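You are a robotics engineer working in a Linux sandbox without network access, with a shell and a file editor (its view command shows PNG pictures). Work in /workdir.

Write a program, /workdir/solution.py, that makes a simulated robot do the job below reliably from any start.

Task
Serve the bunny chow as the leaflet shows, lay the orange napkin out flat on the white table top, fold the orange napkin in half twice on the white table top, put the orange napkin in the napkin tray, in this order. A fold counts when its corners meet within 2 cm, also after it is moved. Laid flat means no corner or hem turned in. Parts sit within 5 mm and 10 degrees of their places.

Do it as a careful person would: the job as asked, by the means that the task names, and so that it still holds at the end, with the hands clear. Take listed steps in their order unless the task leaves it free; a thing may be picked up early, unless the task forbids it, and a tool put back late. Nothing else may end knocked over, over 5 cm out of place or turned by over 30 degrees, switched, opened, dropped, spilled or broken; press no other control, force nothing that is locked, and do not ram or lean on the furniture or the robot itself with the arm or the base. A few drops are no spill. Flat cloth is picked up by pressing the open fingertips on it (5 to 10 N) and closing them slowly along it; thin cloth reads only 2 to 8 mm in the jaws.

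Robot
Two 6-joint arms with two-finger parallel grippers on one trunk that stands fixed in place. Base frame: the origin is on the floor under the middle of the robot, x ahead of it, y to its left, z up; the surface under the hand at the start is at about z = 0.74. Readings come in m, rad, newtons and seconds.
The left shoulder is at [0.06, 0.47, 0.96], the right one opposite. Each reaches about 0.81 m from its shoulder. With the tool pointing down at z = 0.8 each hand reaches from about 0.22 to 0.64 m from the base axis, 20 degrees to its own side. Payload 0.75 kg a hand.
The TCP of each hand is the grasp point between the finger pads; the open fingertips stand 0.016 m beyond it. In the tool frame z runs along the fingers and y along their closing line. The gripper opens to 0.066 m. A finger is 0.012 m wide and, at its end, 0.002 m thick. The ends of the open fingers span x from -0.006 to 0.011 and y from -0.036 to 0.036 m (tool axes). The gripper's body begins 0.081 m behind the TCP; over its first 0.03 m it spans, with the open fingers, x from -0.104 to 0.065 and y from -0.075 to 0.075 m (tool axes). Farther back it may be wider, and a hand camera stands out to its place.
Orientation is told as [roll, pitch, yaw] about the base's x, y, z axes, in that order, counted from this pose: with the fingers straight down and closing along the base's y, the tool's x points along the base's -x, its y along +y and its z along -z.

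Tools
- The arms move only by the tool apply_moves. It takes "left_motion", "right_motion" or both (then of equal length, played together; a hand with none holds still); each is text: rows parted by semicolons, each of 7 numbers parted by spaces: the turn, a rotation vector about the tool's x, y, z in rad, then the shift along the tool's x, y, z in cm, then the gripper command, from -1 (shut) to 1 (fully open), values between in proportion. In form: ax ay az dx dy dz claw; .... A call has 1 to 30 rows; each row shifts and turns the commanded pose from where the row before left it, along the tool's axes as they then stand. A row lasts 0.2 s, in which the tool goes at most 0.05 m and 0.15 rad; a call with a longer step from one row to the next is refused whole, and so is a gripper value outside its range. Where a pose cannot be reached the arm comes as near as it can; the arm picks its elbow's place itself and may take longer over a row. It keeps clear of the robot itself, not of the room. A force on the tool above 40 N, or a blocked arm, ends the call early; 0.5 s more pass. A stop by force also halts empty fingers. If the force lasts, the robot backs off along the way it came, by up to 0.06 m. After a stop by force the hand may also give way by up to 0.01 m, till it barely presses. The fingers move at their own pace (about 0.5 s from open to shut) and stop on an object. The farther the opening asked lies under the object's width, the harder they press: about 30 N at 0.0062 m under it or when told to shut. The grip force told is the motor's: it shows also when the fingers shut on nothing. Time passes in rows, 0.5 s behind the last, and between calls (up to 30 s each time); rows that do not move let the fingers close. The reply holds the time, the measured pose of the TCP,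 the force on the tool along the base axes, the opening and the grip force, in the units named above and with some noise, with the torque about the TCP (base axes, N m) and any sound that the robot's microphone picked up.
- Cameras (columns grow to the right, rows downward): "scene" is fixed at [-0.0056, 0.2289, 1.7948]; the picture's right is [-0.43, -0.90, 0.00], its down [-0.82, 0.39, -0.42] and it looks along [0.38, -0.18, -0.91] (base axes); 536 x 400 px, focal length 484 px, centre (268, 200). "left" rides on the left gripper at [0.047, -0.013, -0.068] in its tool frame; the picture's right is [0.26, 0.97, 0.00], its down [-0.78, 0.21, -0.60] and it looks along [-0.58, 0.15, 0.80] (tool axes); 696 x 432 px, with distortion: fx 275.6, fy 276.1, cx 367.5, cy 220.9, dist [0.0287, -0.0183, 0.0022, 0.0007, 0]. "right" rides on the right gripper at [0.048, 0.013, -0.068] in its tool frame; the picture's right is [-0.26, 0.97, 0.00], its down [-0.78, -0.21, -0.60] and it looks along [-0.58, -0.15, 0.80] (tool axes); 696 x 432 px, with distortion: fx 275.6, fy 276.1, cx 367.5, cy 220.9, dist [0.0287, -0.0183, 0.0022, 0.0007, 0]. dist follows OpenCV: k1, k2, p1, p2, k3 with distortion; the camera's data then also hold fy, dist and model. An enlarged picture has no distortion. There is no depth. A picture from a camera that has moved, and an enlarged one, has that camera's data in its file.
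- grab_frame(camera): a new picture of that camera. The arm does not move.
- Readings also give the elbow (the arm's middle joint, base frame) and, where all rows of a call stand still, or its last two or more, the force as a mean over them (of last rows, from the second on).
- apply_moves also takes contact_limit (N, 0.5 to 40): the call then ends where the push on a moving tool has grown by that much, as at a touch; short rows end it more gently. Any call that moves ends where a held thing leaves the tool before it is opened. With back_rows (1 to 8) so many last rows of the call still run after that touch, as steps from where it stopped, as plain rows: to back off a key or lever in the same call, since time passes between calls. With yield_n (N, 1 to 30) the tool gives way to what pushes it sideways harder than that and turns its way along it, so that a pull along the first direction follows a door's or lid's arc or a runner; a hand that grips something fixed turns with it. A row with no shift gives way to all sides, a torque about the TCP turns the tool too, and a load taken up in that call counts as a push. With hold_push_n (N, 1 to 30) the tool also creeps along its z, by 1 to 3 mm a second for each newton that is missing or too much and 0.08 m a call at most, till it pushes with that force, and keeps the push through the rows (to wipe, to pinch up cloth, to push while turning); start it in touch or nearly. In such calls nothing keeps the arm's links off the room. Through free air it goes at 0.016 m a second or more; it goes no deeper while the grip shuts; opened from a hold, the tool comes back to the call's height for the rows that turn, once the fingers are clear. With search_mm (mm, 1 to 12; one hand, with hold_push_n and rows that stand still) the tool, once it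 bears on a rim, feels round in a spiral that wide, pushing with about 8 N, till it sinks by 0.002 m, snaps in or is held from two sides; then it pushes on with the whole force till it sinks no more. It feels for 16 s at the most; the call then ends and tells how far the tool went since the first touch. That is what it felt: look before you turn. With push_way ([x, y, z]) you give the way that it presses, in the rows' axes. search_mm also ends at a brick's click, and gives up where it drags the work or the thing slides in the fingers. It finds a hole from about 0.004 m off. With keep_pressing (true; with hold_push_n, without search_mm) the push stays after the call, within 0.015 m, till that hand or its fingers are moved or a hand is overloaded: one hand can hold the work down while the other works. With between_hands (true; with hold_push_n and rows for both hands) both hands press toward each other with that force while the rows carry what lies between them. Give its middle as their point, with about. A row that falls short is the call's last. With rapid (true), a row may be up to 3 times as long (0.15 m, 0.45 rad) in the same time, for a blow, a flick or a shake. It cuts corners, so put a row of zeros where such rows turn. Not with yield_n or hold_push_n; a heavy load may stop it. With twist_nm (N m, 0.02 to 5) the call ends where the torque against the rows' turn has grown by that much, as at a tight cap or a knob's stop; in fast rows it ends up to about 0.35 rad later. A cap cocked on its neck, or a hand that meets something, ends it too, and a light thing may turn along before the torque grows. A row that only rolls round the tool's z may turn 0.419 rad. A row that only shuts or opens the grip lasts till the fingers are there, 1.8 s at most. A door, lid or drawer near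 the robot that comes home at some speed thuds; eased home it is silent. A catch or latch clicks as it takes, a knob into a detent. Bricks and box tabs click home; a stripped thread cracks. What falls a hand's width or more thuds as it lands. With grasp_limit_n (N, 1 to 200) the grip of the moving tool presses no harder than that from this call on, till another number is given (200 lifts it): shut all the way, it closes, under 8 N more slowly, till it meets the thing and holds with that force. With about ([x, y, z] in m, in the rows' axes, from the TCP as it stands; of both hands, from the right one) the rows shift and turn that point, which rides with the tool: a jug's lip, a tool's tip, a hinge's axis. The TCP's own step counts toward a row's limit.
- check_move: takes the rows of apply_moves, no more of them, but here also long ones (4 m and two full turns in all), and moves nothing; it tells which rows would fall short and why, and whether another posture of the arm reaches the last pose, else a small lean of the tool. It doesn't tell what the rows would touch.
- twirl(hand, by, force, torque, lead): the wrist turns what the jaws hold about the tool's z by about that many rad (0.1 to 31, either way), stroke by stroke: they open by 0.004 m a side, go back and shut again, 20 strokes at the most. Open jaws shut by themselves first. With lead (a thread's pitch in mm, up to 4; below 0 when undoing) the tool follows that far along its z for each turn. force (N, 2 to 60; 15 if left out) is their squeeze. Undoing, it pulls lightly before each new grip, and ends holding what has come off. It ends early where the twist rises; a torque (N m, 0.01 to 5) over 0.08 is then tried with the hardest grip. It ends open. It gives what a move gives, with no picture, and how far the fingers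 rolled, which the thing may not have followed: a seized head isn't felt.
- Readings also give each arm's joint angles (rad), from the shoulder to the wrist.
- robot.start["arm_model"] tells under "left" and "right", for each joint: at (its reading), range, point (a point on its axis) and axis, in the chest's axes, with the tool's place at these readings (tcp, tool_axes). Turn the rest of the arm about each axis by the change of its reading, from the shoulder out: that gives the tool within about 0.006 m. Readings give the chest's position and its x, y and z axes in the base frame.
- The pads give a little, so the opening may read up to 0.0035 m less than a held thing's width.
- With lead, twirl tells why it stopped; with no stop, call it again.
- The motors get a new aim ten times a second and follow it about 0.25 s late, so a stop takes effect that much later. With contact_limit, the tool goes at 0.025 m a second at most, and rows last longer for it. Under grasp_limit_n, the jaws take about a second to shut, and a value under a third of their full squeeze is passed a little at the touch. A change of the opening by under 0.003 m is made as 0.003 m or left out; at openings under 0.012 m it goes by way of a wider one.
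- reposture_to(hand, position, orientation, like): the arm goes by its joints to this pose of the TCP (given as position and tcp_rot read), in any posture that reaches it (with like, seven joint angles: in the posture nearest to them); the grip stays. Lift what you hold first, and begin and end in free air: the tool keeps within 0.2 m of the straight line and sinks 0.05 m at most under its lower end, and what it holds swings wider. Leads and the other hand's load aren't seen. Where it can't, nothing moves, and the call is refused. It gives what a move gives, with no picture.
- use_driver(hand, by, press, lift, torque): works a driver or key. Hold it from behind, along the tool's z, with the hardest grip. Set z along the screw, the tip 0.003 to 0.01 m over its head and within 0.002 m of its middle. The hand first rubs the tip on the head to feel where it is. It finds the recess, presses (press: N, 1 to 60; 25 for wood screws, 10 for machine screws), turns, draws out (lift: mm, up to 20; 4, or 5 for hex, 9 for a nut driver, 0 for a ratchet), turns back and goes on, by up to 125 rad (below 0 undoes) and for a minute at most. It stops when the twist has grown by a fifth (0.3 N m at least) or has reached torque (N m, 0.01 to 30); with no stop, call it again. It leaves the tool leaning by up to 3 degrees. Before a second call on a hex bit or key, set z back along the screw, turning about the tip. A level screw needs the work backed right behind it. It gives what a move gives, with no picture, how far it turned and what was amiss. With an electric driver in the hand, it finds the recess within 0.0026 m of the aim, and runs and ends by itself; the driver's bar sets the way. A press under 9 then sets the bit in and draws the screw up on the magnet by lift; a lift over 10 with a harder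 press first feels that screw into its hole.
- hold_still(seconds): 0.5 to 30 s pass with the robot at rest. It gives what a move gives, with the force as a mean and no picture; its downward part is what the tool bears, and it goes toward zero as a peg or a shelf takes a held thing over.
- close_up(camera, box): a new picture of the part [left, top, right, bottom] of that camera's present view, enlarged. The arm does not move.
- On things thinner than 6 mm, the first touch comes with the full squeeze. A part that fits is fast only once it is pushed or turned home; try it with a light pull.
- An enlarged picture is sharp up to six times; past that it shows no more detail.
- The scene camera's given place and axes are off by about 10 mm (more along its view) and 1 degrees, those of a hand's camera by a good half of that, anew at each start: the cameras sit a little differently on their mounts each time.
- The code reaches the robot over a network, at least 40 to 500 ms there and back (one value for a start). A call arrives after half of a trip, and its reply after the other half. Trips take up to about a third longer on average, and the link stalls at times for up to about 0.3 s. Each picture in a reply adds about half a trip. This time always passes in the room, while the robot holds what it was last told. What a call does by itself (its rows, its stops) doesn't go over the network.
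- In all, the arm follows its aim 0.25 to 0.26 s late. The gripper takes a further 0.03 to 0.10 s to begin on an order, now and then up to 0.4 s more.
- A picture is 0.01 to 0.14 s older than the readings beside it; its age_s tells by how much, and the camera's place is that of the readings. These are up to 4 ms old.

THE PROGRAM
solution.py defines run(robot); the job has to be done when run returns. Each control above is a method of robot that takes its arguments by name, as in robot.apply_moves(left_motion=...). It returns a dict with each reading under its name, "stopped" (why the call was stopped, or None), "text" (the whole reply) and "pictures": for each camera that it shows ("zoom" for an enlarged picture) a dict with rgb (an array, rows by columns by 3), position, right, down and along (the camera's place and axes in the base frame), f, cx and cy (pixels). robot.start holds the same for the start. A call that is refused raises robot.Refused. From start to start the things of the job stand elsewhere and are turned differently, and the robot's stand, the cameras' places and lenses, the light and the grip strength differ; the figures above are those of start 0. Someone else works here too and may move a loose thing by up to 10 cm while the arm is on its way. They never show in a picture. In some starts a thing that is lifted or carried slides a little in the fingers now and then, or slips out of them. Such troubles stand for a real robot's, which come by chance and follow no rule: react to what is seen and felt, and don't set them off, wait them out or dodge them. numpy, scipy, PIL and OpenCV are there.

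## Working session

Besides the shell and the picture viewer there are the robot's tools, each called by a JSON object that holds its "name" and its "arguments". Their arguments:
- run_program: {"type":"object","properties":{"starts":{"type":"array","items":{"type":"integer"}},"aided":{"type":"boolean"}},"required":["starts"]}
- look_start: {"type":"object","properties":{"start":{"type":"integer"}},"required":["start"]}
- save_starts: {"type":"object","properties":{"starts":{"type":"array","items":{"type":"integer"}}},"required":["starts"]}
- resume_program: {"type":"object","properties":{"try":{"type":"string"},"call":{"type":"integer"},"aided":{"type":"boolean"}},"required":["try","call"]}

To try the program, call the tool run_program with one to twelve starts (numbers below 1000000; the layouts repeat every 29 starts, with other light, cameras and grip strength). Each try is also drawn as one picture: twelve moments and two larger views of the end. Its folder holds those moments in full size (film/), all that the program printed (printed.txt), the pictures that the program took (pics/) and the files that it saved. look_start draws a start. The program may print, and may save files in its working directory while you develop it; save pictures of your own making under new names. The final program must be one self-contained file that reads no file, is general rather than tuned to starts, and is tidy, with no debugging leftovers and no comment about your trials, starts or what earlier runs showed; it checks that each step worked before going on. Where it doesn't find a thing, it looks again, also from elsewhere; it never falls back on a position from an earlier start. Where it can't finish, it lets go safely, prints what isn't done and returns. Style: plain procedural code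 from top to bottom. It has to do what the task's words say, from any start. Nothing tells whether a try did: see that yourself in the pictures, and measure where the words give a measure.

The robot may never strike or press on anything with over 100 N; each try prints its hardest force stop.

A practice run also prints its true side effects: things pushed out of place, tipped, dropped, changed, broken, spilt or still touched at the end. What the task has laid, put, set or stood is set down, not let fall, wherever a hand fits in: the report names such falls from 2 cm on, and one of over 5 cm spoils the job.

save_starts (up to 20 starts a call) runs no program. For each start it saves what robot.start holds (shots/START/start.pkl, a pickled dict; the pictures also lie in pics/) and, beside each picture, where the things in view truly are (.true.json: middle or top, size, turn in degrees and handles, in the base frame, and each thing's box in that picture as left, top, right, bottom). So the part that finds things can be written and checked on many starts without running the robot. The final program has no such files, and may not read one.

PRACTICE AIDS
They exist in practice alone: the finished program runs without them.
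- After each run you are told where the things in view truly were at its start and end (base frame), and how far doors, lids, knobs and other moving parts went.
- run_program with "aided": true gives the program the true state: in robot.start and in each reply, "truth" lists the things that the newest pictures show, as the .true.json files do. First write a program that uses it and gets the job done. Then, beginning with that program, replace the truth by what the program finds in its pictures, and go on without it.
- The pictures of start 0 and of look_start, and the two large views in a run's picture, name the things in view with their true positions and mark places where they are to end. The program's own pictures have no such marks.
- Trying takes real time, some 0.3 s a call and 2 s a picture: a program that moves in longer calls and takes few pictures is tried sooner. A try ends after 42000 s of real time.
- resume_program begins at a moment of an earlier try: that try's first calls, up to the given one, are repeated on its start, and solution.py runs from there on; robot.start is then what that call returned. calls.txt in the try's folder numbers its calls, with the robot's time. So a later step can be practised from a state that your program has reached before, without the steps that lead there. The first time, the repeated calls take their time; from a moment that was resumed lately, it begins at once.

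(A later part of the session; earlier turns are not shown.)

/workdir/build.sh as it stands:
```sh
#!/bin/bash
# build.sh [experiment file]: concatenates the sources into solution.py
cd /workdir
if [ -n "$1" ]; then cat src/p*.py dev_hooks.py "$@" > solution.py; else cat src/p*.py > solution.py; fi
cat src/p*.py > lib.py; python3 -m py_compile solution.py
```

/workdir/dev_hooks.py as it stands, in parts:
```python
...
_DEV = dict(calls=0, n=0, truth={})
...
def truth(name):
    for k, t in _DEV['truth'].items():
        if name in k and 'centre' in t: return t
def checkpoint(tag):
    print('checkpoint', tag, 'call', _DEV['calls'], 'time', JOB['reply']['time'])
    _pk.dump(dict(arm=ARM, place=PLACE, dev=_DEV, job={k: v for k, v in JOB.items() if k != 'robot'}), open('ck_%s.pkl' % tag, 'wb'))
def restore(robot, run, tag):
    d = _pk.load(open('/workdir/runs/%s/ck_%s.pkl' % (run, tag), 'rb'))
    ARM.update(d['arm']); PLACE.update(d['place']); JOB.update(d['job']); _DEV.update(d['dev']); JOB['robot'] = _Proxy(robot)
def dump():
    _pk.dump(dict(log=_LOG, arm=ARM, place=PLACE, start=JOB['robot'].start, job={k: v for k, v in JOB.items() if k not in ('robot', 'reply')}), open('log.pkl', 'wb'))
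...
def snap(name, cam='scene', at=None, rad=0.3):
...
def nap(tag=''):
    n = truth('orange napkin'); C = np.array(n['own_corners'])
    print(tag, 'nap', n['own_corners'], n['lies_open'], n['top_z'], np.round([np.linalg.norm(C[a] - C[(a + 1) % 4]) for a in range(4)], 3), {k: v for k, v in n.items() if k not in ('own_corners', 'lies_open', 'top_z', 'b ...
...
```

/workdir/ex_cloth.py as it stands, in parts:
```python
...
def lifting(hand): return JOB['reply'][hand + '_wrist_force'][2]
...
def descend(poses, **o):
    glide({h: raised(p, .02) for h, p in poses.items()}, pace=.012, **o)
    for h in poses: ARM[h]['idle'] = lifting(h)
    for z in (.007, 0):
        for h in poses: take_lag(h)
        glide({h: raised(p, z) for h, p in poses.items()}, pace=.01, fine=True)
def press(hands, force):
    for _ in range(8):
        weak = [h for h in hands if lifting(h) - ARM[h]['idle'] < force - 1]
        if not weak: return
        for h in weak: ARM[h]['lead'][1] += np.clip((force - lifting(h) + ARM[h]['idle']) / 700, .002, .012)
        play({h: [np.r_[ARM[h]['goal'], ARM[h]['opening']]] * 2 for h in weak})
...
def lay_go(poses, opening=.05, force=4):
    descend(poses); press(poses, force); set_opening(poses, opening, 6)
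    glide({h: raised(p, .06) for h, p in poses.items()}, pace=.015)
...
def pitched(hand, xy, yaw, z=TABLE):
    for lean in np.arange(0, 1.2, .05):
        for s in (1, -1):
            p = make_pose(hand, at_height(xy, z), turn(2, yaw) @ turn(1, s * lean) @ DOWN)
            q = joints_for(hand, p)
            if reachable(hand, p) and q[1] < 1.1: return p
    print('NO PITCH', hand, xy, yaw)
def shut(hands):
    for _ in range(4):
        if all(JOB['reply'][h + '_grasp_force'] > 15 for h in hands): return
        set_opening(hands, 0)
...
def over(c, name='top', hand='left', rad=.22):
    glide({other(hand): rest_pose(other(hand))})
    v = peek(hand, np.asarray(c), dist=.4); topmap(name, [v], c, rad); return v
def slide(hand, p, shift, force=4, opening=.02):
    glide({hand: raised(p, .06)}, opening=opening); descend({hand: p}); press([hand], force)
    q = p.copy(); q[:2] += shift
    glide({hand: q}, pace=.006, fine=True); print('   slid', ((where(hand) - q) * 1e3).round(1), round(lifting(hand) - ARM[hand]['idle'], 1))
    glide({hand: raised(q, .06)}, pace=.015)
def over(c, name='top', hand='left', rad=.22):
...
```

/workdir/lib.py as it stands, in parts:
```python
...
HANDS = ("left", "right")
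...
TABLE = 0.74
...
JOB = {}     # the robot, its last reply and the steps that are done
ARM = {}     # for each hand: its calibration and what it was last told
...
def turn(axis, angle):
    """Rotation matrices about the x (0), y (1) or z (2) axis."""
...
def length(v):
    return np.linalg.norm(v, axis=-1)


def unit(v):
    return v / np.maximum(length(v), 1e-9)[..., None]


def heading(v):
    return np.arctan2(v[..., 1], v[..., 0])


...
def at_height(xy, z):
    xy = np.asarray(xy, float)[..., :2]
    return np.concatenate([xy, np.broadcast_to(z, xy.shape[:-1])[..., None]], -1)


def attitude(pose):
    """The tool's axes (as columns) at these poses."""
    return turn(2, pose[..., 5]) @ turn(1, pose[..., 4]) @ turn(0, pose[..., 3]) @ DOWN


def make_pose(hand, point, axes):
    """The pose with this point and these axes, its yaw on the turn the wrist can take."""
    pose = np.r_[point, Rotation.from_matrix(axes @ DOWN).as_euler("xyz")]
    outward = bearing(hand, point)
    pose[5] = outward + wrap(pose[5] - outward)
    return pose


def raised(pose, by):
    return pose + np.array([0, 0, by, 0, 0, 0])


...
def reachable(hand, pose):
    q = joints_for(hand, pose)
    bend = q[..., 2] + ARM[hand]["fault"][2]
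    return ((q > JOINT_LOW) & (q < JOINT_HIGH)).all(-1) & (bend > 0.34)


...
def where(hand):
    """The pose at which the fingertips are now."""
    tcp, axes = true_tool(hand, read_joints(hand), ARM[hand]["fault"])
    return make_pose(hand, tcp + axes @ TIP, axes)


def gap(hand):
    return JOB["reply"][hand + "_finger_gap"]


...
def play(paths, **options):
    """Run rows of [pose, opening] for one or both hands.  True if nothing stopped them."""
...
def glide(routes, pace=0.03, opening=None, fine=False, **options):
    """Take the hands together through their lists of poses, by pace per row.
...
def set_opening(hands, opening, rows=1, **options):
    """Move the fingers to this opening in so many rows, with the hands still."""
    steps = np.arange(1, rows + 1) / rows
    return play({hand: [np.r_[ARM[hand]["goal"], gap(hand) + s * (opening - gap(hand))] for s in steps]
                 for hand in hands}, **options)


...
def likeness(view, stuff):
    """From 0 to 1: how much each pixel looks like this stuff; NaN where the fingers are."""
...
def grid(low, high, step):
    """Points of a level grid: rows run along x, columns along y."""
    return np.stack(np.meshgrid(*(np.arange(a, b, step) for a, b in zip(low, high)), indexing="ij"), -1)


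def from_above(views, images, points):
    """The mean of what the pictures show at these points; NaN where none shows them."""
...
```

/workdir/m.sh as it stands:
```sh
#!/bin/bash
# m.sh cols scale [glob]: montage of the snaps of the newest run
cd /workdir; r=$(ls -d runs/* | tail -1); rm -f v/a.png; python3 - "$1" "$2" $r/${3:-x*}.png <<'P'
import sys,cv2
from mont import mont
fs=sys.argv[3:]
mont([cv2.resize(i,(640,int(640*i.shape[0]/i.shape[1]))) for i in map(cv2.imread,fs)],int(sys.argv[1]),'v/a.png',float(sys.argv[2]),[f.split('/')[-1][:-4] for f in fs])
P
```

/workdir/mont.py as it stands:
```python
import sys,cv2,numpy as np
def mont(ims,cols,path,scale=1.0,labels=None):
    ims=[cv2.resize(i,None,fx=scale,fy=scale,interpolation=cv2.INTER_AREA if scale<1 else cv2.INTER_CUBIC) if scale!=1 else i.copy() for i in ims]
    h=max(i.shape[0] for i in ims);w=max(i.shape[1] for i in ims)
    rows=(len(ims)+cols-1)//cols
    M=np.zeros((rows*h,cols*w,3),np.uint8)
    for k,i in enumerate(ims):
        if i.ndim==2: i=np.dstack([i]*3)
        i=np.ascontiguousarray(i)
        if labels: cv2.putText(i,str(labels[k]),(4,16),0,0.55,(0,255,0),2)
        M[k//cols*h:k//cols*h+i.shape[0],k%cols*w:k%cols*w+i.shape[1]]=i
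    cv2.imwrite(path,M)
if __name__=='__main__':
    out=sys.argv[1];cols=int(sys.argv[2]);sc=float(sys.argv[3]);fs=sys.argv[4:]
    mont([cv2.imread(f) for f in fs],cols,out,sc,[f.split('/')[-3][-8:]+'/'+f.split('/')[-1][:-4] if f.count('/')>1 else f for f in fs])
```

{"name": "resume_program", "arguments": {"try": "027_start22", "call": 205, "aided": true}}

```text
start 22: the program ran to its end; ended at 326 s after 17 calls; force stops 0; side effects: bc napkin is still touched; picture: runs/030_start22/film.png
truly, at the start (base frame, m): serving board middle [0.325, -0.299, 0.748], turned -81.0 degrees; curry-filled loaf middle [0.277, -0.521, 0.77], turned -167.0 degrees; bread plug middle [0.429, -0.491, 0.752], turned 92.0 degrees; sambal spoon middle [0.514, -0.201, 0.746], turned 0.0 degrees; carrot sambal dish middle [0.568, -0.402, 0.756], turned 98.0 degrees; chutney dish middle [0.485, -0.295, 0.756], turned -160.0 degrees; raita dish middle [0.476, -0.378, 0.756], turned -80.0 degrees; orange napkin middle [0.421, 0.041, 0.76], its own corners [[0.404, 0.067, 0.74], [0.37, 0.008, 0.746], [0.425, -0.1, 0.746], [0.503, 0.092, 0.741]], 31% lying open; white table top top [0.506, -0.06, 0.74], turned -90.0 degrees; tray top [0.304, 0.348, 0.745], turned -91.0 degrees; leaflet middle [0.705, -0.26, 0.873], turned -90.0 degrees; napkin tray middle [0.304, 0.348, 0.754], turned -91.0 degrees
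truly, at the end (base frame, m): serving board middle [0.325, -0.299, 0.748], turned -81.0 degrees; curry-filled loaf middle [0.277, -0.521, 0.77], turned -167.0 degrees; bread plug middle [0.429, -0.491, 0.752], turned 92.0 degrees; sambal spoon middle [0.514, -0.201, 0.746], turned 0.0 degrees; carrot sambal dish middle [0.568, -0.402, 0.756], turned 98.0 degrees; raita dish middle [0.476, -0.378, 0.756], turned -80.0 degrees; orange napkin middle [0.382, -0.023, 0.742], its own corners [[0.519, 0.126, 0.741], [0.252, 0.114, 0.741], [0.247, -0.164, 0.743], [0.521, -0.154, 0.741]], 92% lying open; white table top top [0.506, -0.06, 0.74], turned -90.0 degrees; tray top [0.304, 0.348, 0.745], turned -91.0 degrees; napkin tray middle [0.304, 0.348, 0.754], turned -91.0 degrees
 nap [[0.523, 0.12, 0.741], [0.243, 0.109, 0.741], [0.248, -0.17, 0.744], [0.518, -0.156, 0.741]] 0.94 0.752 [0.28  0.279 0.27  0.276] {}
down gap 0.0357 d [0. 0. 0. 0.] miss [ 0.1  0.2  1.6 -0.8  2.4 -0. ] F 4.1
press gap 0.0358 d [0. 0. 0. 0.] miss [ 0.3 -0.1  1.6 -2.9  3.3 -0. ] F 7.2
o gap 0.0278 d [-3.  2.  0.  0.] miss [ 0.3 -0.1  1.6 -2.9  3.3 -0. ] F 7.0
o gap 0.0189 d [-9.  6.  2.  1.] miss [ 0.3 -0.2  1.6 -3.   4.3 -2. ] F 6.4
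o gap 0.012 d [-12.   9.   6.   4.] miss [ 0.3 -0.3  1.6 -3.   4.3 -2. ] F 6.1
o gap 0.0019 d [-15.  12.  11.   7.] miss [ 0.  -0.4  1.7 -3.   4.3 -2. ] F 6.5
shut gap 0.0019 d [-15.  12.  11.   7.] miss [ 0.  -0.4  1.7 -3.   4.3 -2. ] F 6.5
open gap 0.0195 d [-8.  8. 10.  7.] miss [ 0.2 -0.4  1.7 -3.   4.3 -2. ] F 5.9
open gap 0.0354 d [-4.  6.  9.  5.] miss [ 0.9 -0.3  1.7 -2.8  3.3  0.9] F 5.2
```

```bash
cd /workdir; ./m.sh 3 .8
```

```text
(no output)
```

View /workdir/v/a.png

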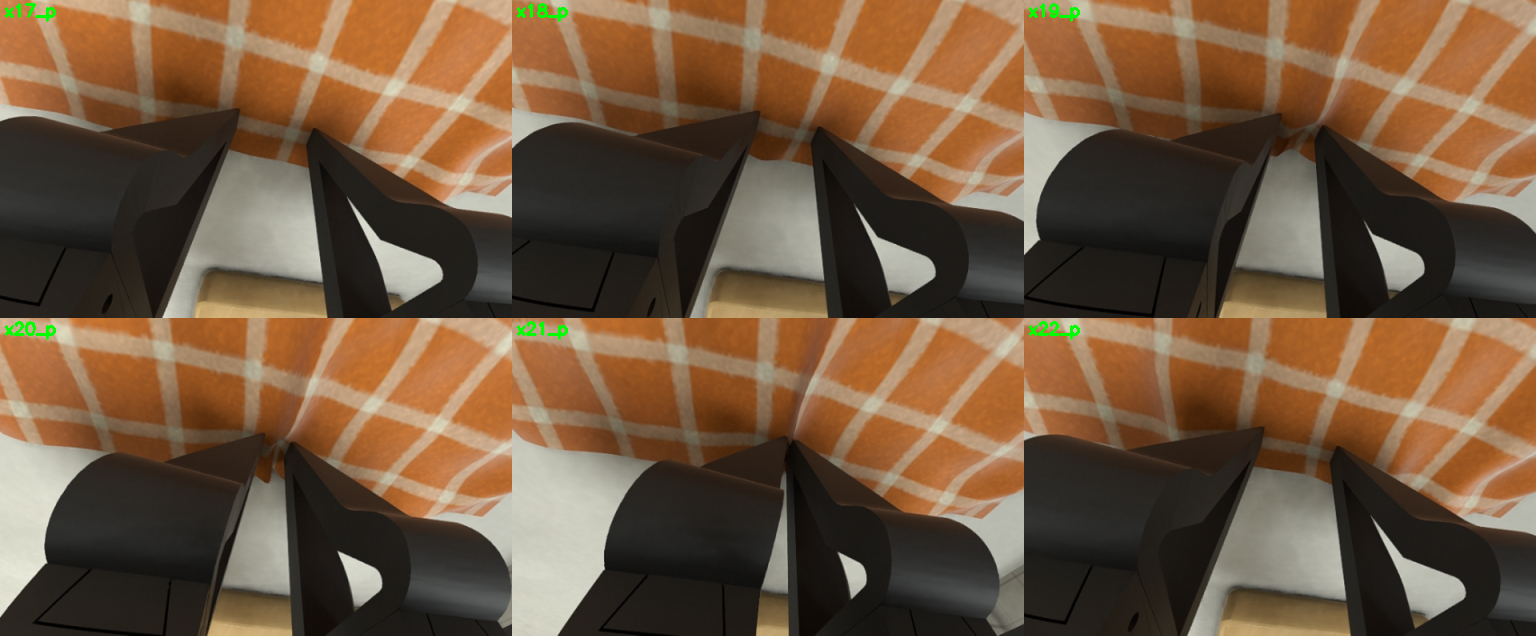

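```bash
cd /workdir; cat >> ex_cloth.py <<'E'
def pinch(poses, opening, force=6):
    glide({h: raised(p, .06) for h, p in poses.items()}, opening=opening)
    descend(poses); press(poses, force)
    for h in poses: print('   touch', h, ((where(h) - poses[h]) * 1e3).round(1), 'F', round(lifting(h) - ARM[h]['idle'], 1), end=' ')
    play({h: [np.r_[ARM[h]['goal'], o] for o in (*np.linspace(opening, .014, 5)[1:], 0, 0)] for h in poses}); shut(poses)
    print('gap', [gap(h) for h in poses], 'F', [round(lifting(h) - ARM[h]['idle'], 1) for h in poses])
def quad(views, c, rad=.25, step=.0015, z=.002):
    pts = grid(np.asarray(c[:2]) - rad, np.asarray(c[:2]) + rad, step)
    like = np.nan_to_num(from_above(views, [likeness(v, 'cloth') for v in views], at_height(pts, TABLE + z)), nan=0)
    loop = max(cv2.findContours((like > .5).astype(np.uint8), cv2.RETR_EXTERNAL, cv2.CHAIN_APPROX_NONE)[0], key=cv2.contourArea)[:, 0]
    loop = pts[loop[:, 1], loop[:, 0]]
    box = cv2.boxPoints(cv2.minAreaRect((loop * 1000).astype(np.float32))) / 1000
    mid = box.mean(0); Q = np.array([loop[(loop @ (unit(b - box[i - 1]) + unit(b - box[(i + 1) % 4]))).argmax()] for i, b in enumerate(box)])
    Q = Q[np.argsort((heading(Q - mid) + 0) % (2 * np.pi))]
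    print('quad', Q.round(4).tolist(), length(Q - np.roll(Q, -1, 0)).round(3), 'area', round(cv2.contourArea((loop * 1000).astype(np.float32)) / 298 ** 2, 3)); return Q
E
cat > e3.py <<'E'
def run(robot):
    restore(robot,'027_start22','a')
    try:
        C=nap();m=np.array([.383,-.025,.75]);Q=quad(over(m),m)
        L,R=(Q[0]+Q[1])/2,(Q[2]+Q[3])/2;d=unit(L-R)
        P={'left':pitched('left',L-.02*d,heading(d)),'right':pitched('right',R+.02*d,heading(-d))};print(P)
        glide({h:raised(P[h],.14) for h in HANDS});pinch(P,.036);nap()
        def go(s,z,r=0): glide({h:make_pose(h,P[h][:3]+[s,0,z],turn(1,r)@attitude(P[h])) for h in HANDS},pace=.015)
        go(0,.08);go(0,.17);nap()
        go(-.09,.15)
        for f in (.3,.6,.9,1.2,1.45): go(-.09+.16*np.sin(f),.13*np.cos(f),f*.15)
        go(.075,.008,.2);nap()
        set_opening(HANDS,.02,1);go(.085,.03,.2);go(.085,.1,0)
        Q=quad(over(m),m);nap();checkpoint('f1')
        h='left';c=Q.mean(0);d=unit(Q[0]+Q[3]-Q[1]-Q[2])
        P={h:pitched(h,c,heading(d))};glide({h:raised(P[h],.14)});pinch(P,.036);nap();snap('p',h)
        def go(s,z,r=0): glide({h:make_pose(h,P[h][:3]+[0,s,z],turn(0,-r)@attitude(P[h]))},pace=.015)
        go(0,.08);snap('s',at=m,rad=.2);go(0,.18);nap();snap('s',at=m,rad=.2)
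        go(-.04,.16)
        for f in (.3,.6,.9,1.2,1.45): go(-.04+.17*np.sin(f),.14*np.cos(f),f*.3)
        go(.135,.01,.45);nap();snap('s',at=m,rad=.2)
        set_opening([h],.02,1);go(.145,.03,.45);go(.145,.1,0)
        Q=quad(over(m),m);nap();checkpoint('f2')
    finally: dump()
E
./build.sh ex_cloth.py e3.py
```

```text
(no output)
```

{"name": "resume_program", "arguments": {"try": "027_start22", "call": 205, "aided": true}}

```text
start 22: the program ran to its end; ended at 403 s after 73 calls; force stops 0; side effects: none; picture: runs/031_start22/film.png
truly, at the start (base frame, m): serving board middle [0.325, -0.299, 0.748], turned -81.0 degrees; curry-filled loaf middle [0.277, -0.521, 0.77], turned -167.0 degrees; bread plug middle [0.429, -0.491, 0.752], turned 92.0 degrees; sambal spoon middle [0.514, -0.201, 0.746], turned 0.0 degrees; carrot sambal dish middle [0.568, -0.402, 0.756], turned 98.0 degrees; chutney dish middle [0.485, -0.295, 0.756], turned -160.0 degrees; raita dish middle [0.476, -0.378, 0.756], turned -80.0 degrees; orange napkin middle [0.421, 0.041, 0.76], its own corners [[0.404, 0.067, 0.74], [0.37, 0.008, 0.746], [0.425, -0.1, 0.746], [0.503, 0.092, 0.741]], 31% lying open; white table top top [0.506, -0.06, 0.74], turned -90.0 degrees; tray top [0.304, 0.348, 0.745], turned -91.0 degrees; leaflet middle [0.705, -0.26, 0.873], turned -90.0 degrees; napkin tray middle [0.304, 0.348, 0.754], turned -91.0 degrees
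truly, at the end (base frame, m): serving board middle [0.325, -0.299, 0.748], turned -81.0 degrees; curry-filled loaf middle [0.277, -0.521, 0.77], turned -167.0 degrees; bread plug middle [0.429, -0.491, 0.752], turned 92.0 degrees; sambal spoon middle [0.514, -0.201, 0.746], turned 0.0 degrees; carrot sambal dish middle [0.568, -0.402, 0.756], turned 98.0 degrees; chutney dish middle [0.485, -0.295, 0.756], turned -160.0 degrees; raita dish middle [0.476, -0.378, 0.756], turned -80.0 degrees; orange napkin middle [0.372, 0.03, 0.754], its own corners [[0.316, 0.105, 0.745], [0.368, 0.003, 0.772], [0.299, 0.009, 0.743], [0.332, -0.116, 0.741]], 29% lying open; white table top top [0.506, -0.06, 0.74], turned -90.0 degrees; tray top [0.304, 0.348, 0.745], turned -91.0 degrees; napkin tray middle [0.304, 0.348, 0.754], turned -91.0 degrees
 nap [[0.523, 0.12, 0.741], [0.243, 0.109, 0.741], [0.248, -0.17, 0.744], [0.518, -0.156, 0.741]] 0.94 0.752 [0.28  0.279 0.27  0.276] {}
   [212] stop: None [('left hand out of reach, approached as far as the arm can', 'row 4 (row 4: the arm is stretched; short by 0.009 m and 0.0 rad)')]
quad [[0.5215, 0.1135], [0.244, 0.106], [0.244, -0.1715], [0.5125, -0.161]] [0.278 0.278 0.269 0.275] area 0.924
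{'left': array([0.3824, 0.0898, 0.74  , 0.    , 0.    , 1.5545]), 'right': array([ 0.3786, -0.1463,  0.74  ,  0.    ,  0.    , -1.5871])}
   touch left [ 1.3 -0.8  1.7 -3.9  7.5  0.6] F 5.4    touch right [-0.8 -0.1  0.3 -1.9  1.4  0.1] F 7.4 gap [0.0045, 0.0038] F [5.9, 7.1]
 nap [[0.512, 0.12, 0.741], [0.257, 0.107, 0.741], [0.264, -0.172, 0.743], [0.503, -0.163, 0.741]] 0.87 0.76 [0.255 0.279 0.239 0.283] {}
 nap [[0.37, 0.115, 0.759], [0.38, 0.105, 0.763], [0.372, -0.171, 0.775], [0.372, -0.162, 0.771]] 0.09 0.91 [0.015 0.276 0.01  0.277] {}
 nap [[0.33, 0.119, 0.745], [0.323, 0.106, 0.741], [0.338, -0.169, 0.741], [0.34, -0.163, 0.741]] 0.48 0.763 [0.015 0.275 0.006 0.282] {}
quad [[0.466, 0.121], [0.331, 0.1165], [0.334, -0.17], [0.4735, -0.176]] [0.135 0.287 0.14  0.297] area 0.49
 nap [[0.33, 0.119, 0.745], [0.323, 0.106, 0.741], [0.338, -0.169, 0.741], [0.339, -0.163, 0.741]] 0.5 0.755 [0.015 0.275 0.006 0.282] {}
checkpoint f1 call 245 time 361.7
   touch left [  1.6  -3.    3.5 -10.   -9.4  -0.6] F 5.1 gap [0.0042] F [5.4]
 nap [[0.309, 0.075, 0.745], [0.311, 0.056, 0.741], [0.339, -0.17, 0.741], [0.34, -0.165, 0.741]] 0.43 0.773 [0.02  0.228 0.005 0.242] {}
 nap [[0.304, 0.091, 0.745], [0.387, -0.053, 0.765], [0.359, -0.002, 0.756], [0.341, -0.162, 0.748]] 0.27 0.9 [0.167 0.059 0.161 0.256] {}
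 nap [[0.316, 0.099, 0.745], [0.366, -0.001, 0.772], [0.298, 0.004, 0.743], [0.327, -0.116, 0.741]] 0.28 0.786 [0.115 0.074 0.123 0.215] {}
quad [[0.463, 0.0745], [0.3535, 0.1285], [0.274, 0.016], [0.331, -0.1175]] [0.122 0.138 0.145 0.233] area 0.287
 nap [[0.316, 0.105, 0.745], [0.368, 0.003, 0.772], [0.299, 0.009, 0.743], [0.332, -0.116, 0.741]] 0.29 0.787 [0.118 0.075 0.129 0.222] {}
checkpoint f2 call 278 time 402.8
```

```bash
cd /workdir; ./m.sh 4 .7;  head -12 runs/031_start22/printed.txt | cut -c1-220
```

```text
 nap [[0.523, 0.12, 0.741], [0.243, 0.109, 0.741], [0.248, -0.17, 0.744], [0.518, -0.156, 0.741]] 0.94 0.752 [0.28  0.279 0.27  0.276] {}
   [212] stop: None [('left hand out of reach, approached as far as the arm can', 'row 4 (row 4: the arm is stretched; short by 0.009 m and 0.0 rad)')]
quad [[0.5215, 0.1135], [0.244, 0.106], [0.244, -0.1715], [0.5125, -0.161]] [0.278 0.278 0.269 0.275] area 0.924
{'left': array([0.3824, 0.0898, 0.74  , 0.    , 0.    , 1.5545]), 'right': array([ 0.3786, -0.1463,  0.74  ,  0.    ,  0.    , -1.5871])}
   touch left [ 1.3 -0.8  1.7 -3.9  7.5  0.6] F 5.4    touch right [-0.8 -0.1  0.3 -1.9  1.4  0.1] F 7.4 gap [0.0045, 0.0038] F [5.9, 7.1]
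 nap [[0.512, 0.12, 0.741], [0.257, 0.107, 0.741], [0.264, -0.172, 0.743], [0.503, -0.163, 0.741]] 0.87 0.76 [0.255 0.279 0.239 0.283] {}
 nap [[0.37, 0.115, 0.759], [0.38, 0.105, 0.763], [0.372, -0.171, 0.775], [0.372, -0.162, 0.771]] 0.09 0.91 [0.015 0.276 0.01  0.277] {}
 nap [[0.33, 0.119, 0.745], [0.323, 0.106, 0.741], [0.338, -0.169, 0.741], [0.34, -0.163, 0.741]] 0.48 0.763 [0.015 0.275 0.006 0.282] {}
quad [[0.466, 0.121], [0.331, 0.1165], [0.334, -0.17], [0.4735, -0.176]] [0.135 0.287 0.14  0.297] area 0.49
 nap [[0.33, 0.119, 0.745], [0.323, 0.106, 0.741], [0.338, -0.169, 0.741], [0.339, -0.163, 0.741]] 0.5 0.755 [0.015 0.275 0.006 0.282] {}
checkpoint f1 call 245 time 361.7
   touch left [  1.6  -3.    3.5 -10.   -9.4  -0.6] F 5.1 gap [0.0042] F [5.4]
```

View /workdir/v/a.png

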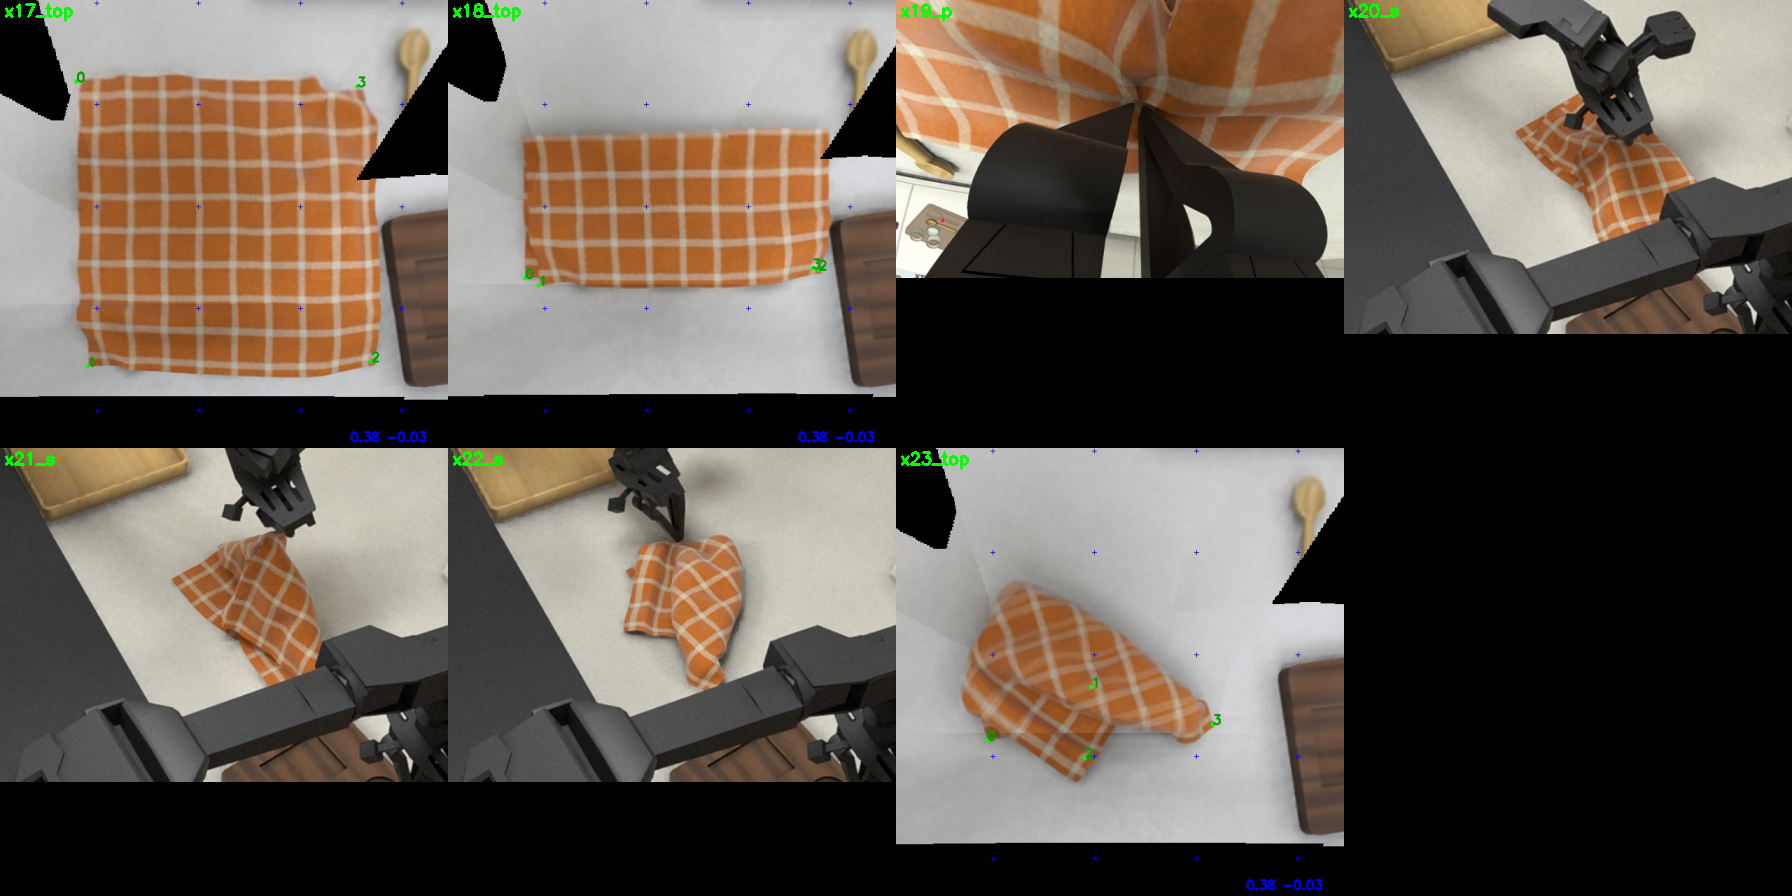

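```bash
cd /workdir; cat >> ex_cloth.py <<'E'
def pinch(poses, opening, force=6, rows=4):
    glide({h: raised(p, .06) for h, p in poses.items()}, opening=opening)
    descend(poses); press(poses, force)
    for h in poses: print('   touch', h, ((where(h) - poses[h]) * 1e3).round(1), 'F', round(lifting(h) - ARM[h]['idle'], 1), end=' ')
    play({h: [np.r_[ARM[h]['goal'], o] for o in (*np.linspace(opening, .014, rows + 1)[1:], 0, 0)] for h in poses}); shut(poses)
    print('gap', [gap(h) for h in poses], 'F', [round(lifting(h) - ARM[h]['idle'], 1) for h in poses], [((where(h) - poses[h]) * 1e3).round(1) for h in poses])
E
cat > e3.py <<'E'
def run(robot):
    restore(robot,'031_start22','f1')
    try:
        m=np.array([.383,-.025,.75]);h='left'
        for o,F,rows,x in((.06,8,12,.36),):
            P={h:pitched(h,[x,-.027],0)};glide({h:raised(P[h],.14)});pinch(P,o,F,rows);nap();snap('p',h)
            def go(s,z,r=0): glide({h:make_pose(h,P[h][:3]+[0,s,z],turn(0,-r)@attitude(P[h]))},pace=.015)
            go(0,.05);snap('s',at=m,rad=.2);nap();go(0,.1);print(gap(h));snap('s',at=m,rad=.2);nap();go(0,.2);snap('s',at=m,rad=.2);nap();print(gap(h))
    finally: dump()
E
./build.sh ex_cloth.py e3.py
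```

```text
(no output)
```

{"name": "resume_program", "arguments": {"try": "031_start22", "call": 245, "aided": true}}

```text
start 22: the program ran to its end; ended at 379 s after 15 calls; force stops 0; side effects: bc napkin is still touched; picture: runs/032_start22/film.png
truly, at the start (base frame, m): serving board middle [0.325, -0.299, 0.748], turned -81.0 degrees; curry-filled loaf middle [0.277, -0.521, 0.77], turned -167.0 degrees; bread plug middle [0.429, -0.491, 0.752], turned 92.0 degrees; sambal spoon middle [0.514, -0.201, 0.746], turned 0.0 degrees; carrot sambal dish middle [0.568, -0.402, 0.756], turned 98.0 degrees; chutney dish middle [0.485, -0.295, 0.756], turned -160.0 degrees; raita dish middle [0.476, -0.378, 0.756], turned -80.0 degrees; orange napkin middle [0.421, 0.041, 0.76], its own corners [[0.404, 0.067, 0.74], [0.37, 0.008, 0.746], [0.425, -0.1, 0.746], [0.503, 0.092, 0.741]], 31% lying open; white table top top [0.506, -0.06, 0.74], turned -90.0 degrees; tray top [0.304, 0.348, 0.745], turned -91.0 degrees; leaflet middle [0.705, -0.26, 0.873], turned -90.0 degrees; napkin tray middle [0.304, 0.348, 0.754], turned -91.0 degrees
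truly, at the end (base frame, m): serving board middle [0.325, -0.299, 0.748], turned -81.0 degrees; curry-filled loaf middle [0.277, -0.521, 0.77], turned -167.0 degrees; bread plug middle [0.429, -0.491, 0.752], turned 92.0 degrees; sambal spoon middle [0.514, -0.201, 0.746], turned 0.0 degrees; carrot sambal dish middle [0.568, -0.402, 0.756], turned 98.0 degrees; raita dish middle [0.476, -0.378, 0.756], turned -80.0 degrees; orange napkin middle [0.366, -0.016, 0.809], its own corners [[0.318, 0.105, 0.745], [0.319, 0.0, 0.805], [0.322, -0.001, 0.788], [0.324, -0.139, 0.743]], 23% lying open; white table top top [0.506, -0.06, 0.74], turned -90.0 degrees; tray top [0.304, 0.348, 0.745], turned -91.0 degrees; napkin tray middle [0.304, 0.348, 0.754], turned -91.0 degrees; leaflet middle [0.705, -0.26, 0.873], turned -90.0 degrees
   touch left [ 0.9 -3.   2.1 -7.8 -4.5 -4.3] F 8.0 gap [0.009] F [5.3] [array([ 3.9, -1.3,  2. , -7.8, -4.5, -0.4])]
 nap [[0.318, 0.09, 0.745], [0.315, 0.073, 0.741], [0.328, -0.15, 0.741], [0.329, -0.144, 0.741]] 0.44 0.758 [0.018 0.223 0.006 0.234] {}
 nap [[0.317, 0.105, 0.745], [0.313, 0.088, 0.741], [0.314, -0.136, 0.741], [0.321, -0.138, 0.741]] 0.45 0.781 [0.018 0.224 0.007 0.243] {}
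0.0086
 nap [[0.317, 0.105, 0.745], [0.303, 0.041, 0.741], [0.298, -0.098, 0.742], [0.322, -0.138, 0.745]] 0.42 0.829 [0.066 0.139 0.047 0.243] {}
 nap [[0.318, 0.105, 0.745], [0.319, 0.006, 0.806], [0.322, 0.005, 0.789], [0.324, -0.139, 0.744]] 0.23 0.929 [0.116 0.017 0.151 0.244] {}
0.0086
```

```bash
cd /workdir; ./m.sh 4 .7
```

```text
(no output)
```

View /workdir/v/a.png

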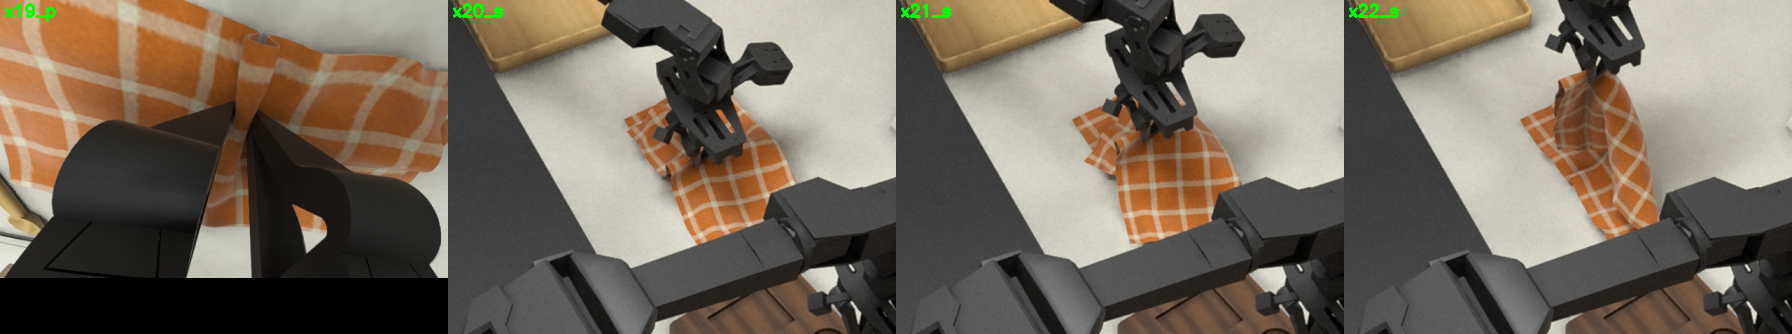

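```bash
cd /workdir; cat > e3.py <<'E'
def corners(): return np.array(truth('orange napkin')['own_corners'])
def run(robot):
    restore(robot,'031_start22','f1')
    try:
        m=np.array([.383,-.025,.75]);h='left'
        for o,F,rows,dx,pit,sq in((.036,7,6,.02,0,2),(.04,7,6,.015,-.7,1),(.024,7,4,.02,0,1),(.05,10,10,.012,-.7,2)):
            C=corners();c=C.mean(0)
            P={h:np.array([c[0]-.003+dx,c[1],TABLE,0,pit,0])};glide({h:raised(P[h],.1)});print('TEST',o,F,dx,pit,reachable(h,P[h]));pinch(P,o,F,rows)
            for k in range(sq):
                set_opening([h],.013);set_opening([h],0);shut([h]);print('  again',gap(h))
            snap('p',h);C1=corners()
            glide({h:raised(P[h],.07)},pace=.015);print('  lifted gap',gap(h),'dy',((corners()-C1)[:,1]*1e3).round());snap('s',at=m,rad=.2)
            lay_go(P,o)
            C2=corners()
            for k,s in((0,1),(3,-1)):
                if s==1: p=(C2[0]+C2[1])[:2]/2+[.03,-.03]; slide(h,pitched(h,p,-.78),[0,.3-.02-(C2[0,1]-C2[3,1])+.01],2,0)
            nap()
    finally: dump()
E
./build.sh ex_cloth.py e3.py
```

```text
(no output)
```

{"name": "resume_program", "arguments": {"try": "031_start22", "call": 245, "aided": true}}

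```text
start 22: the program ran to its end; ended at 525 s after 116 calls; force stops 0; side effects: none; picture: runs/033_start22/film.png
truly, at the start (base frame, m): serving board middle [0.325, -0.299, 0.748], turned -81.0 degrees; curry-filled loaf middle [0.277, -0.521, 0.77], turned -167.0 degrees; bread plug middle [0.429, -0.491, 0.752], turned 92.0 degrees; sambal spoon middle [0.514, -0.201, 0.746], turned 0.0 degrees; carrot sambal dish middle [0.568, -0.402, 0.756], turned 98.0 degrees; chutney dish middle [0.485, -0.295, 0.756], turned -160.0 degrees; raita dish middle [0.476, -0.378, 0.756], turned -80.0 degrees; orange napkin middle [0.421, 0.041, 0.76], its own corners [[0.404, 0.067, 0.74], [0.37, 0.008, 0.746], [0.425, -0.1, 0.746], [0.503, 0.092, 0.741]], 31% lying open; white table top top [0.506, -0.06, 0.74], turned -90.0 degrees; tray top [0.304, 0.348, 0.745], turned -91.0 degrees; leaflet middle [0.705, -0.26, 0.873], turned -90.0 degrees; napkin tray middle [0.304, 0.348, 0.754], turned -91.0 degrees
truly, at the end (base frame, m): serving board middle [0.325, -0.299, 0.748], turned -81.0 degrees; curry-filled loaf middle [0.277, -0.521, 0.77], turned -167.0 degrees; bread plug middle [0.429, -0.491, 0.752], turned 92.0 degrees; sambal spoon middle [0.514, -0.201, 0.746], turned 0.0 degrees; carrot sambal dish middle [0.568, -0.402, 0.756], turned 98.0 degrees; chutney dish middle [0.485, -0.295, 0.756], turned -160.0 degrees; raita dish middle [0.476, -0.378, 0.756], turned -80.0 degrees; orange napkin middle [0.363, 0.024, 0.744], its own corners [[0.328, 0.178, 0.745], [0.286, 0.117, 0.741], [0.262, -0.053, 0.744], [0.293, -0.109, 0.749]], 48% lying open; white table top top [0.506, -0.06, 0.74], turned -90.0 degrees; tray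 top [0.304, 0.348, 0.745], turned -91.0 degrees; napkin tray middle [0.304, 0.348, 0.754], turned -91.0 degrees
TEST 0.036 7 0.02 0 True
   touch left [  3.4  -3.3   2.2 -15.1 -12.9   4.2] F 7.4 gap [0.0048] F [5.6] [array([  3.4,  -3.9,   2. , -17. , -15. ,   4.3])]
  again 0.0018
  again 0.0018
  lifted gap 0.0018 dy [13.  5. 34. 11.]
   slid [  2.3  -6.4   2.4   0.6 -15.3   7.4] 6.4
 nap [[0.334, 0.16, 0.745], [0.304, 0.119, 0.741], [0.288, -0.091, 0.743], [0.313, -0.128, 0.749]] 0.49 0.765 [0.051 0.211 0.045 0.289] {}
TEST 0.04 7 0.015 -0.7 True
   touch left [  2.6  -2.6   6.  -17.6 -11.4  15.1] F 6.2 gap [0.0038] F [2.6] [array([  2. ,  -7.7,   6.7, -31.9, -10.3,  10. ])]
  again 0.0019
  lifted gap 0.0019 dy [ 12. -15.   9.  11.]
   slid [  2.2  -8.4   2.4  -3.2 -21.5  -4.1] 0.8
 nap [[0.328, 0.162, 0.745], [0.291, 0.083, 0.741], [0.284, -0.09, 0.741], [0.308, -0.125, 0.748]] 0.48 0.766 [0.087 0.173 0.043 0.288] {}
TEST 0.024 7 0.02 0 True
   touch left [  2.2  -3.9   3.  -13.3  -4.8   1.7] F 8.7 gap [0.0] F [6.6] [array([  1.1,  -6.9,   3.1, -16. ,  -7.7,   3.6])]
  again 0.0
  lifted gap 0.0 dy [ 9. 12.  8.  8.]
   slid [  1.5  -6.    2.3   1.7 -15.8   7.5] 1.8
 nap [[0.323, 0.16, 0.745], [0.286, 0.098, 0.741], [0.286, -0.093, 0.741], [0.31, -0.128, 0.748]] 0.48 0.766 [0.072 0.191 0.043 0.288] {}
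TEST 0.05 10 0.012 -0.7 True
   touch left [  2.6  -5.2   5.8 -30.1 -13.6  16.9] F 10.2 gap [0.0018] F [8.3] [array([  1.3,  -9. ,   6. , -26.2, -18.5,  -0.1])]
  again 0.0021
  again 0.0034
  lifted gap 0.0021 dy [12. -2. 39. 16.]
   slid [  2.  -11.8   2.1   1.1 -17.1  -3.8] 1.4
 nap [[0.328, 0.178, 0.745], [0.286, 0.117, 0.741], [0.262, -0.053, 0.744], [0.293, -0.109, 0.749]] 0.48 0.764 [0.074 0.172 0.064 0.289] {}
```

```bash
cd /workdir; ./m.sh 4 .7; head -12 $(ls -d runs/* | tail -1)/printed.txt | cut -c1-200
```

```text
TEST 0.036 7 0.02 0 True
   touch left [  3.4  -3.3   2.2 -15.1 -12.9   4.2] F 7.4 gap [0.0048] F [5.6] [array([  3.4,  -3.9,   2. , -17. , -15. ,   4.3])]
  again 0.0018
  again 0.0018
  lifted gap 0.0018 dy [13.  5. 34. 11.]
   slid [  2.3  -6.4   2.4   0.6 -15.3   7.4] 6.4
 nap [[0.334, 0.16, 0.745], [0.304, 0.119, 0.741], [0.288, -0.091, 0.743], [0.313, -0.128, 0.749]] 0.49 0.765 [0.051 0.211 0.045 0.289] {}
TEST 0.04 7 0.015 -0.7 True
   touch left [  2.6  -2.6   6.  -17.6 -11.4  15.1] F 6.2 gap [0.0038] F [2.6] [array([  2. ,  -7.7,   6.7, -31.9, -10.3,  10. ])]
  again 0.0019
  lifted gap 0.0019 dy [ 12. -15.   9.  11.]
   slid [  2.2  -8.4   2.4  -3.2 -21.5  -4.1] 0.8
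```

View /workdir/v/a.png

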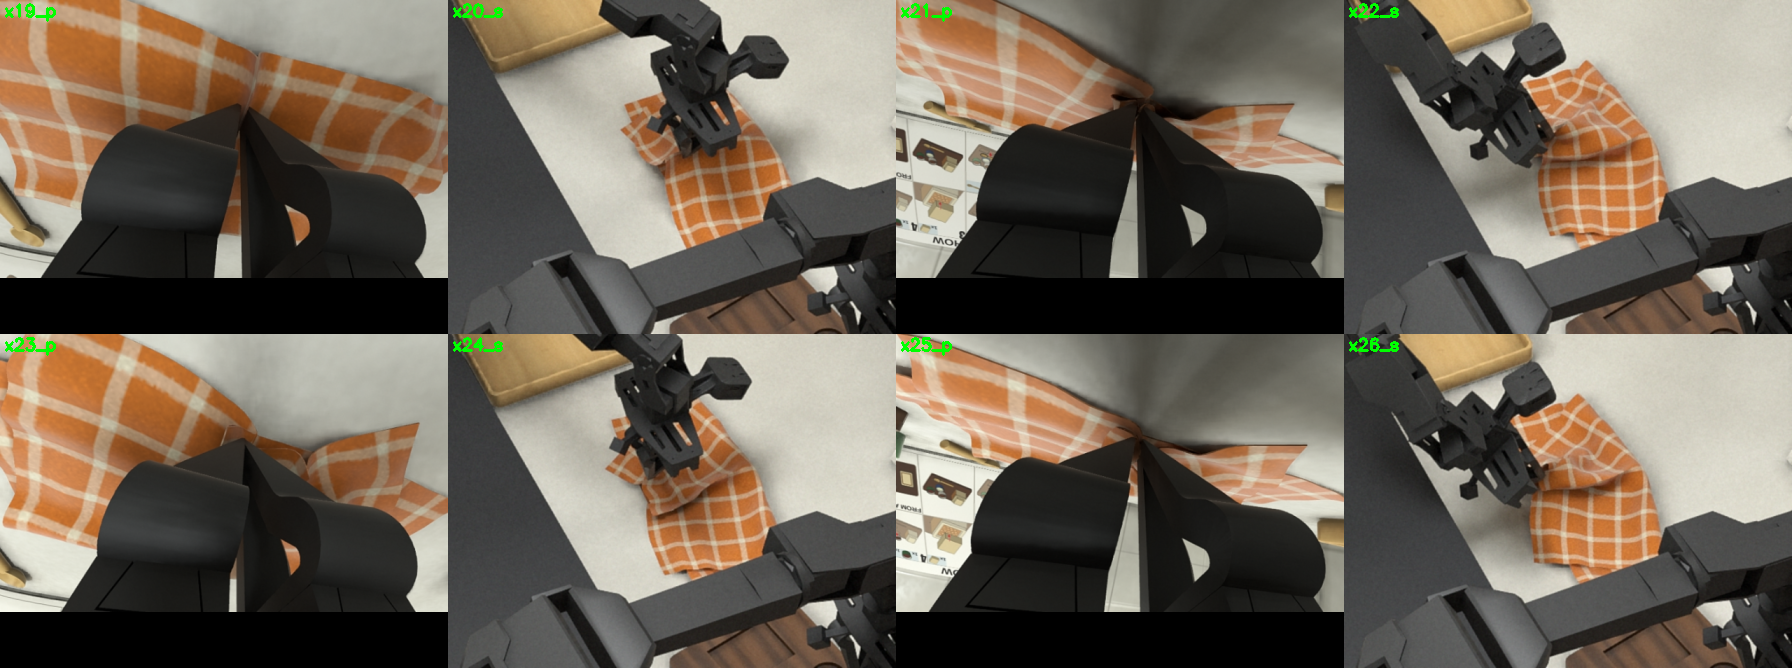

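```bash
cd /workdir; cat > e3.py <<'E'
def corners(): return np.array(truth('orange napkin')['own_corners'])
def zoom(h,name='z',box=(290,30,470,165)):
    p=JOB['robot'].close_up(camera=h,box=list(box))['pictures']['zoom'];_DEV['n']+=1;cv2.imwrite('x%02d_%s.png'%(_DEV['n'],name),p['rgb'][...,::-1])
def run(robot):
    restore(robot,'031_start22','f1')
    try:
        m=np.array([.383,-.025,.75]);h='left';o=.05
        P={h:np.array([.343,-.027,TABLE,0,0,0])};glide({h:[raised(P[h],.1),raised(P[h],.06)]},opening=o)
        descend(P);press(P,8);zoom(h)
        for w in(.04,.03,.02,.013):
            set_opening([h],w,4);zoom(h,'w%d'%(w*1e3));print(gap(h),corners()[:,1])
        set_opening([h],0,1,grasp_limit_n=5);zoom(h,'soft');print(gap(h),JOB['reply'][h+'_grasp_force'],corners()[:,1])
        set_opening([h],0,2,grasp_limit_n=200);shut([h]);zoom(h,'hard');print(gap(h),JOB['reply'][h+'_grasp_force'],corners()[:,1])
        for z in(.02,.04,.07):
            glide({h:raised(P[h],z)},pace=.01);zoom(h,'up');print(gap(h),corners()[:,1])
        snap('p',h);snap('s',at=m,rad=.15)
    finally: dump()
E
./build.sh ex_cloth.py e3.py
```

```text
(no output)
```

{"name": "resume_program", "arguments": {"try": "031_start22", "call": 245, "aided": true}}

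```text
start 22: the program ran to its end; ended at 385 s after 27 calls; force stops 0; side effects: bc napkin is still touched; picture: runs/034_start22/film.png
truly, at the start (base frame, m): serving board middle [0.325, -0.299, 0.748], turned -81.0 degrees; curry-filled loaf middle [0.277, -0.521, 0.77], turned -167.0 degrees; bread plug middle [0.429, -0.491, 0.752], turned 92.0 degrees; sambal spoon middle [0.514, -0.201, 0.746], turned 0.0 degrees; carrot sambal dish middle [0.568, -0.402, 0.756], turned 98.0 degrees; chutney dish middle [0.485, -0.295, 0.756], turned -160.0 degrees; raita dish middle [0.476, -0.378, 0.756], turned -80.0 degrees; orange napkin middle [0.421, 0.041, 0.76], its own corners [[0.404, 0.067, 0.74], [0.37, 0.008, 0.746], [0.425, -0.1, 0.746], [0.503, 0.092, 0.741]], 31% lying open; white table top top [0.506, -0.06, 0.74], turned -90.0 degrees; tray top [0.304, 0.348, 0.745], turned -91.0 degrees; leaflet middle [0.705, -0.26, 0.873], turned -90.0 degrees; napkin tray middle [0.304, 0.348, 0.754], turned -91.0 degrees
truly, at the end (base frame, m): serving board middle [0.325, -0.299, 0.748], turned -81.0 degrees; curry-filled loaf middle [0.277, -0.521, 0.77], turned -167.0 degrees; bread plug middle [0.429, -0.491, 0.752], turned 92.0 degrees; sambal spoon middle [0.514, -0.201, 0.746], turned 0.0 degrees; carrot sambal dish middle [0.568, -0.402, 0.756], turned 98.0 degrees; raita dish middle [0.476, -0.378, 0.756], turned -80.0 degrees; orange napkin middle [0.382, -0.02, 0.75], its own corners [[0.316, 0.107, 0.745], [0.302, 0.079, 0.741], [0.302, -0.128, 0.743], [0.316, -0.137, 0.741]], 45% lying open; white table top top [0.506, -0.06, 0.74], turned -90.0 degrees; tray top [0.304, 0.348, 0.745], turned -91.0 degrees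; napkin tray middle [0.304, 0.348, 0.754], turned -91.0 degrees; leaflet middle [0.705, -0.26, 0.873], turned -90.0 degrees
0.0387 [ 0.107  0.093 -0.172 -0.166]
0.0285 [ 0.1    0.086 -0.167 -0.161]
0.0195 [ 0.092  0.078 -0.16  -0.154]
0.0133 [ 0.089  0.074 -0.159 -0.153]
0.0122 4.0 [ 0.089  0.074 -0.158 -0.152]
0.0099 22.7 [ 0.089  0.075 -0.157 -0.152]
0.0099 [ 0.102  0.088 -0.145 -0.141]
0.0098 [ 0.107  0.093 -0.142 -0.138]
0.0098 [ 0.107  0.08  -0.128 -0.137]
```

```bash
cd /workdir; ./m.sh 4 .7
```

```text
(no output)
```

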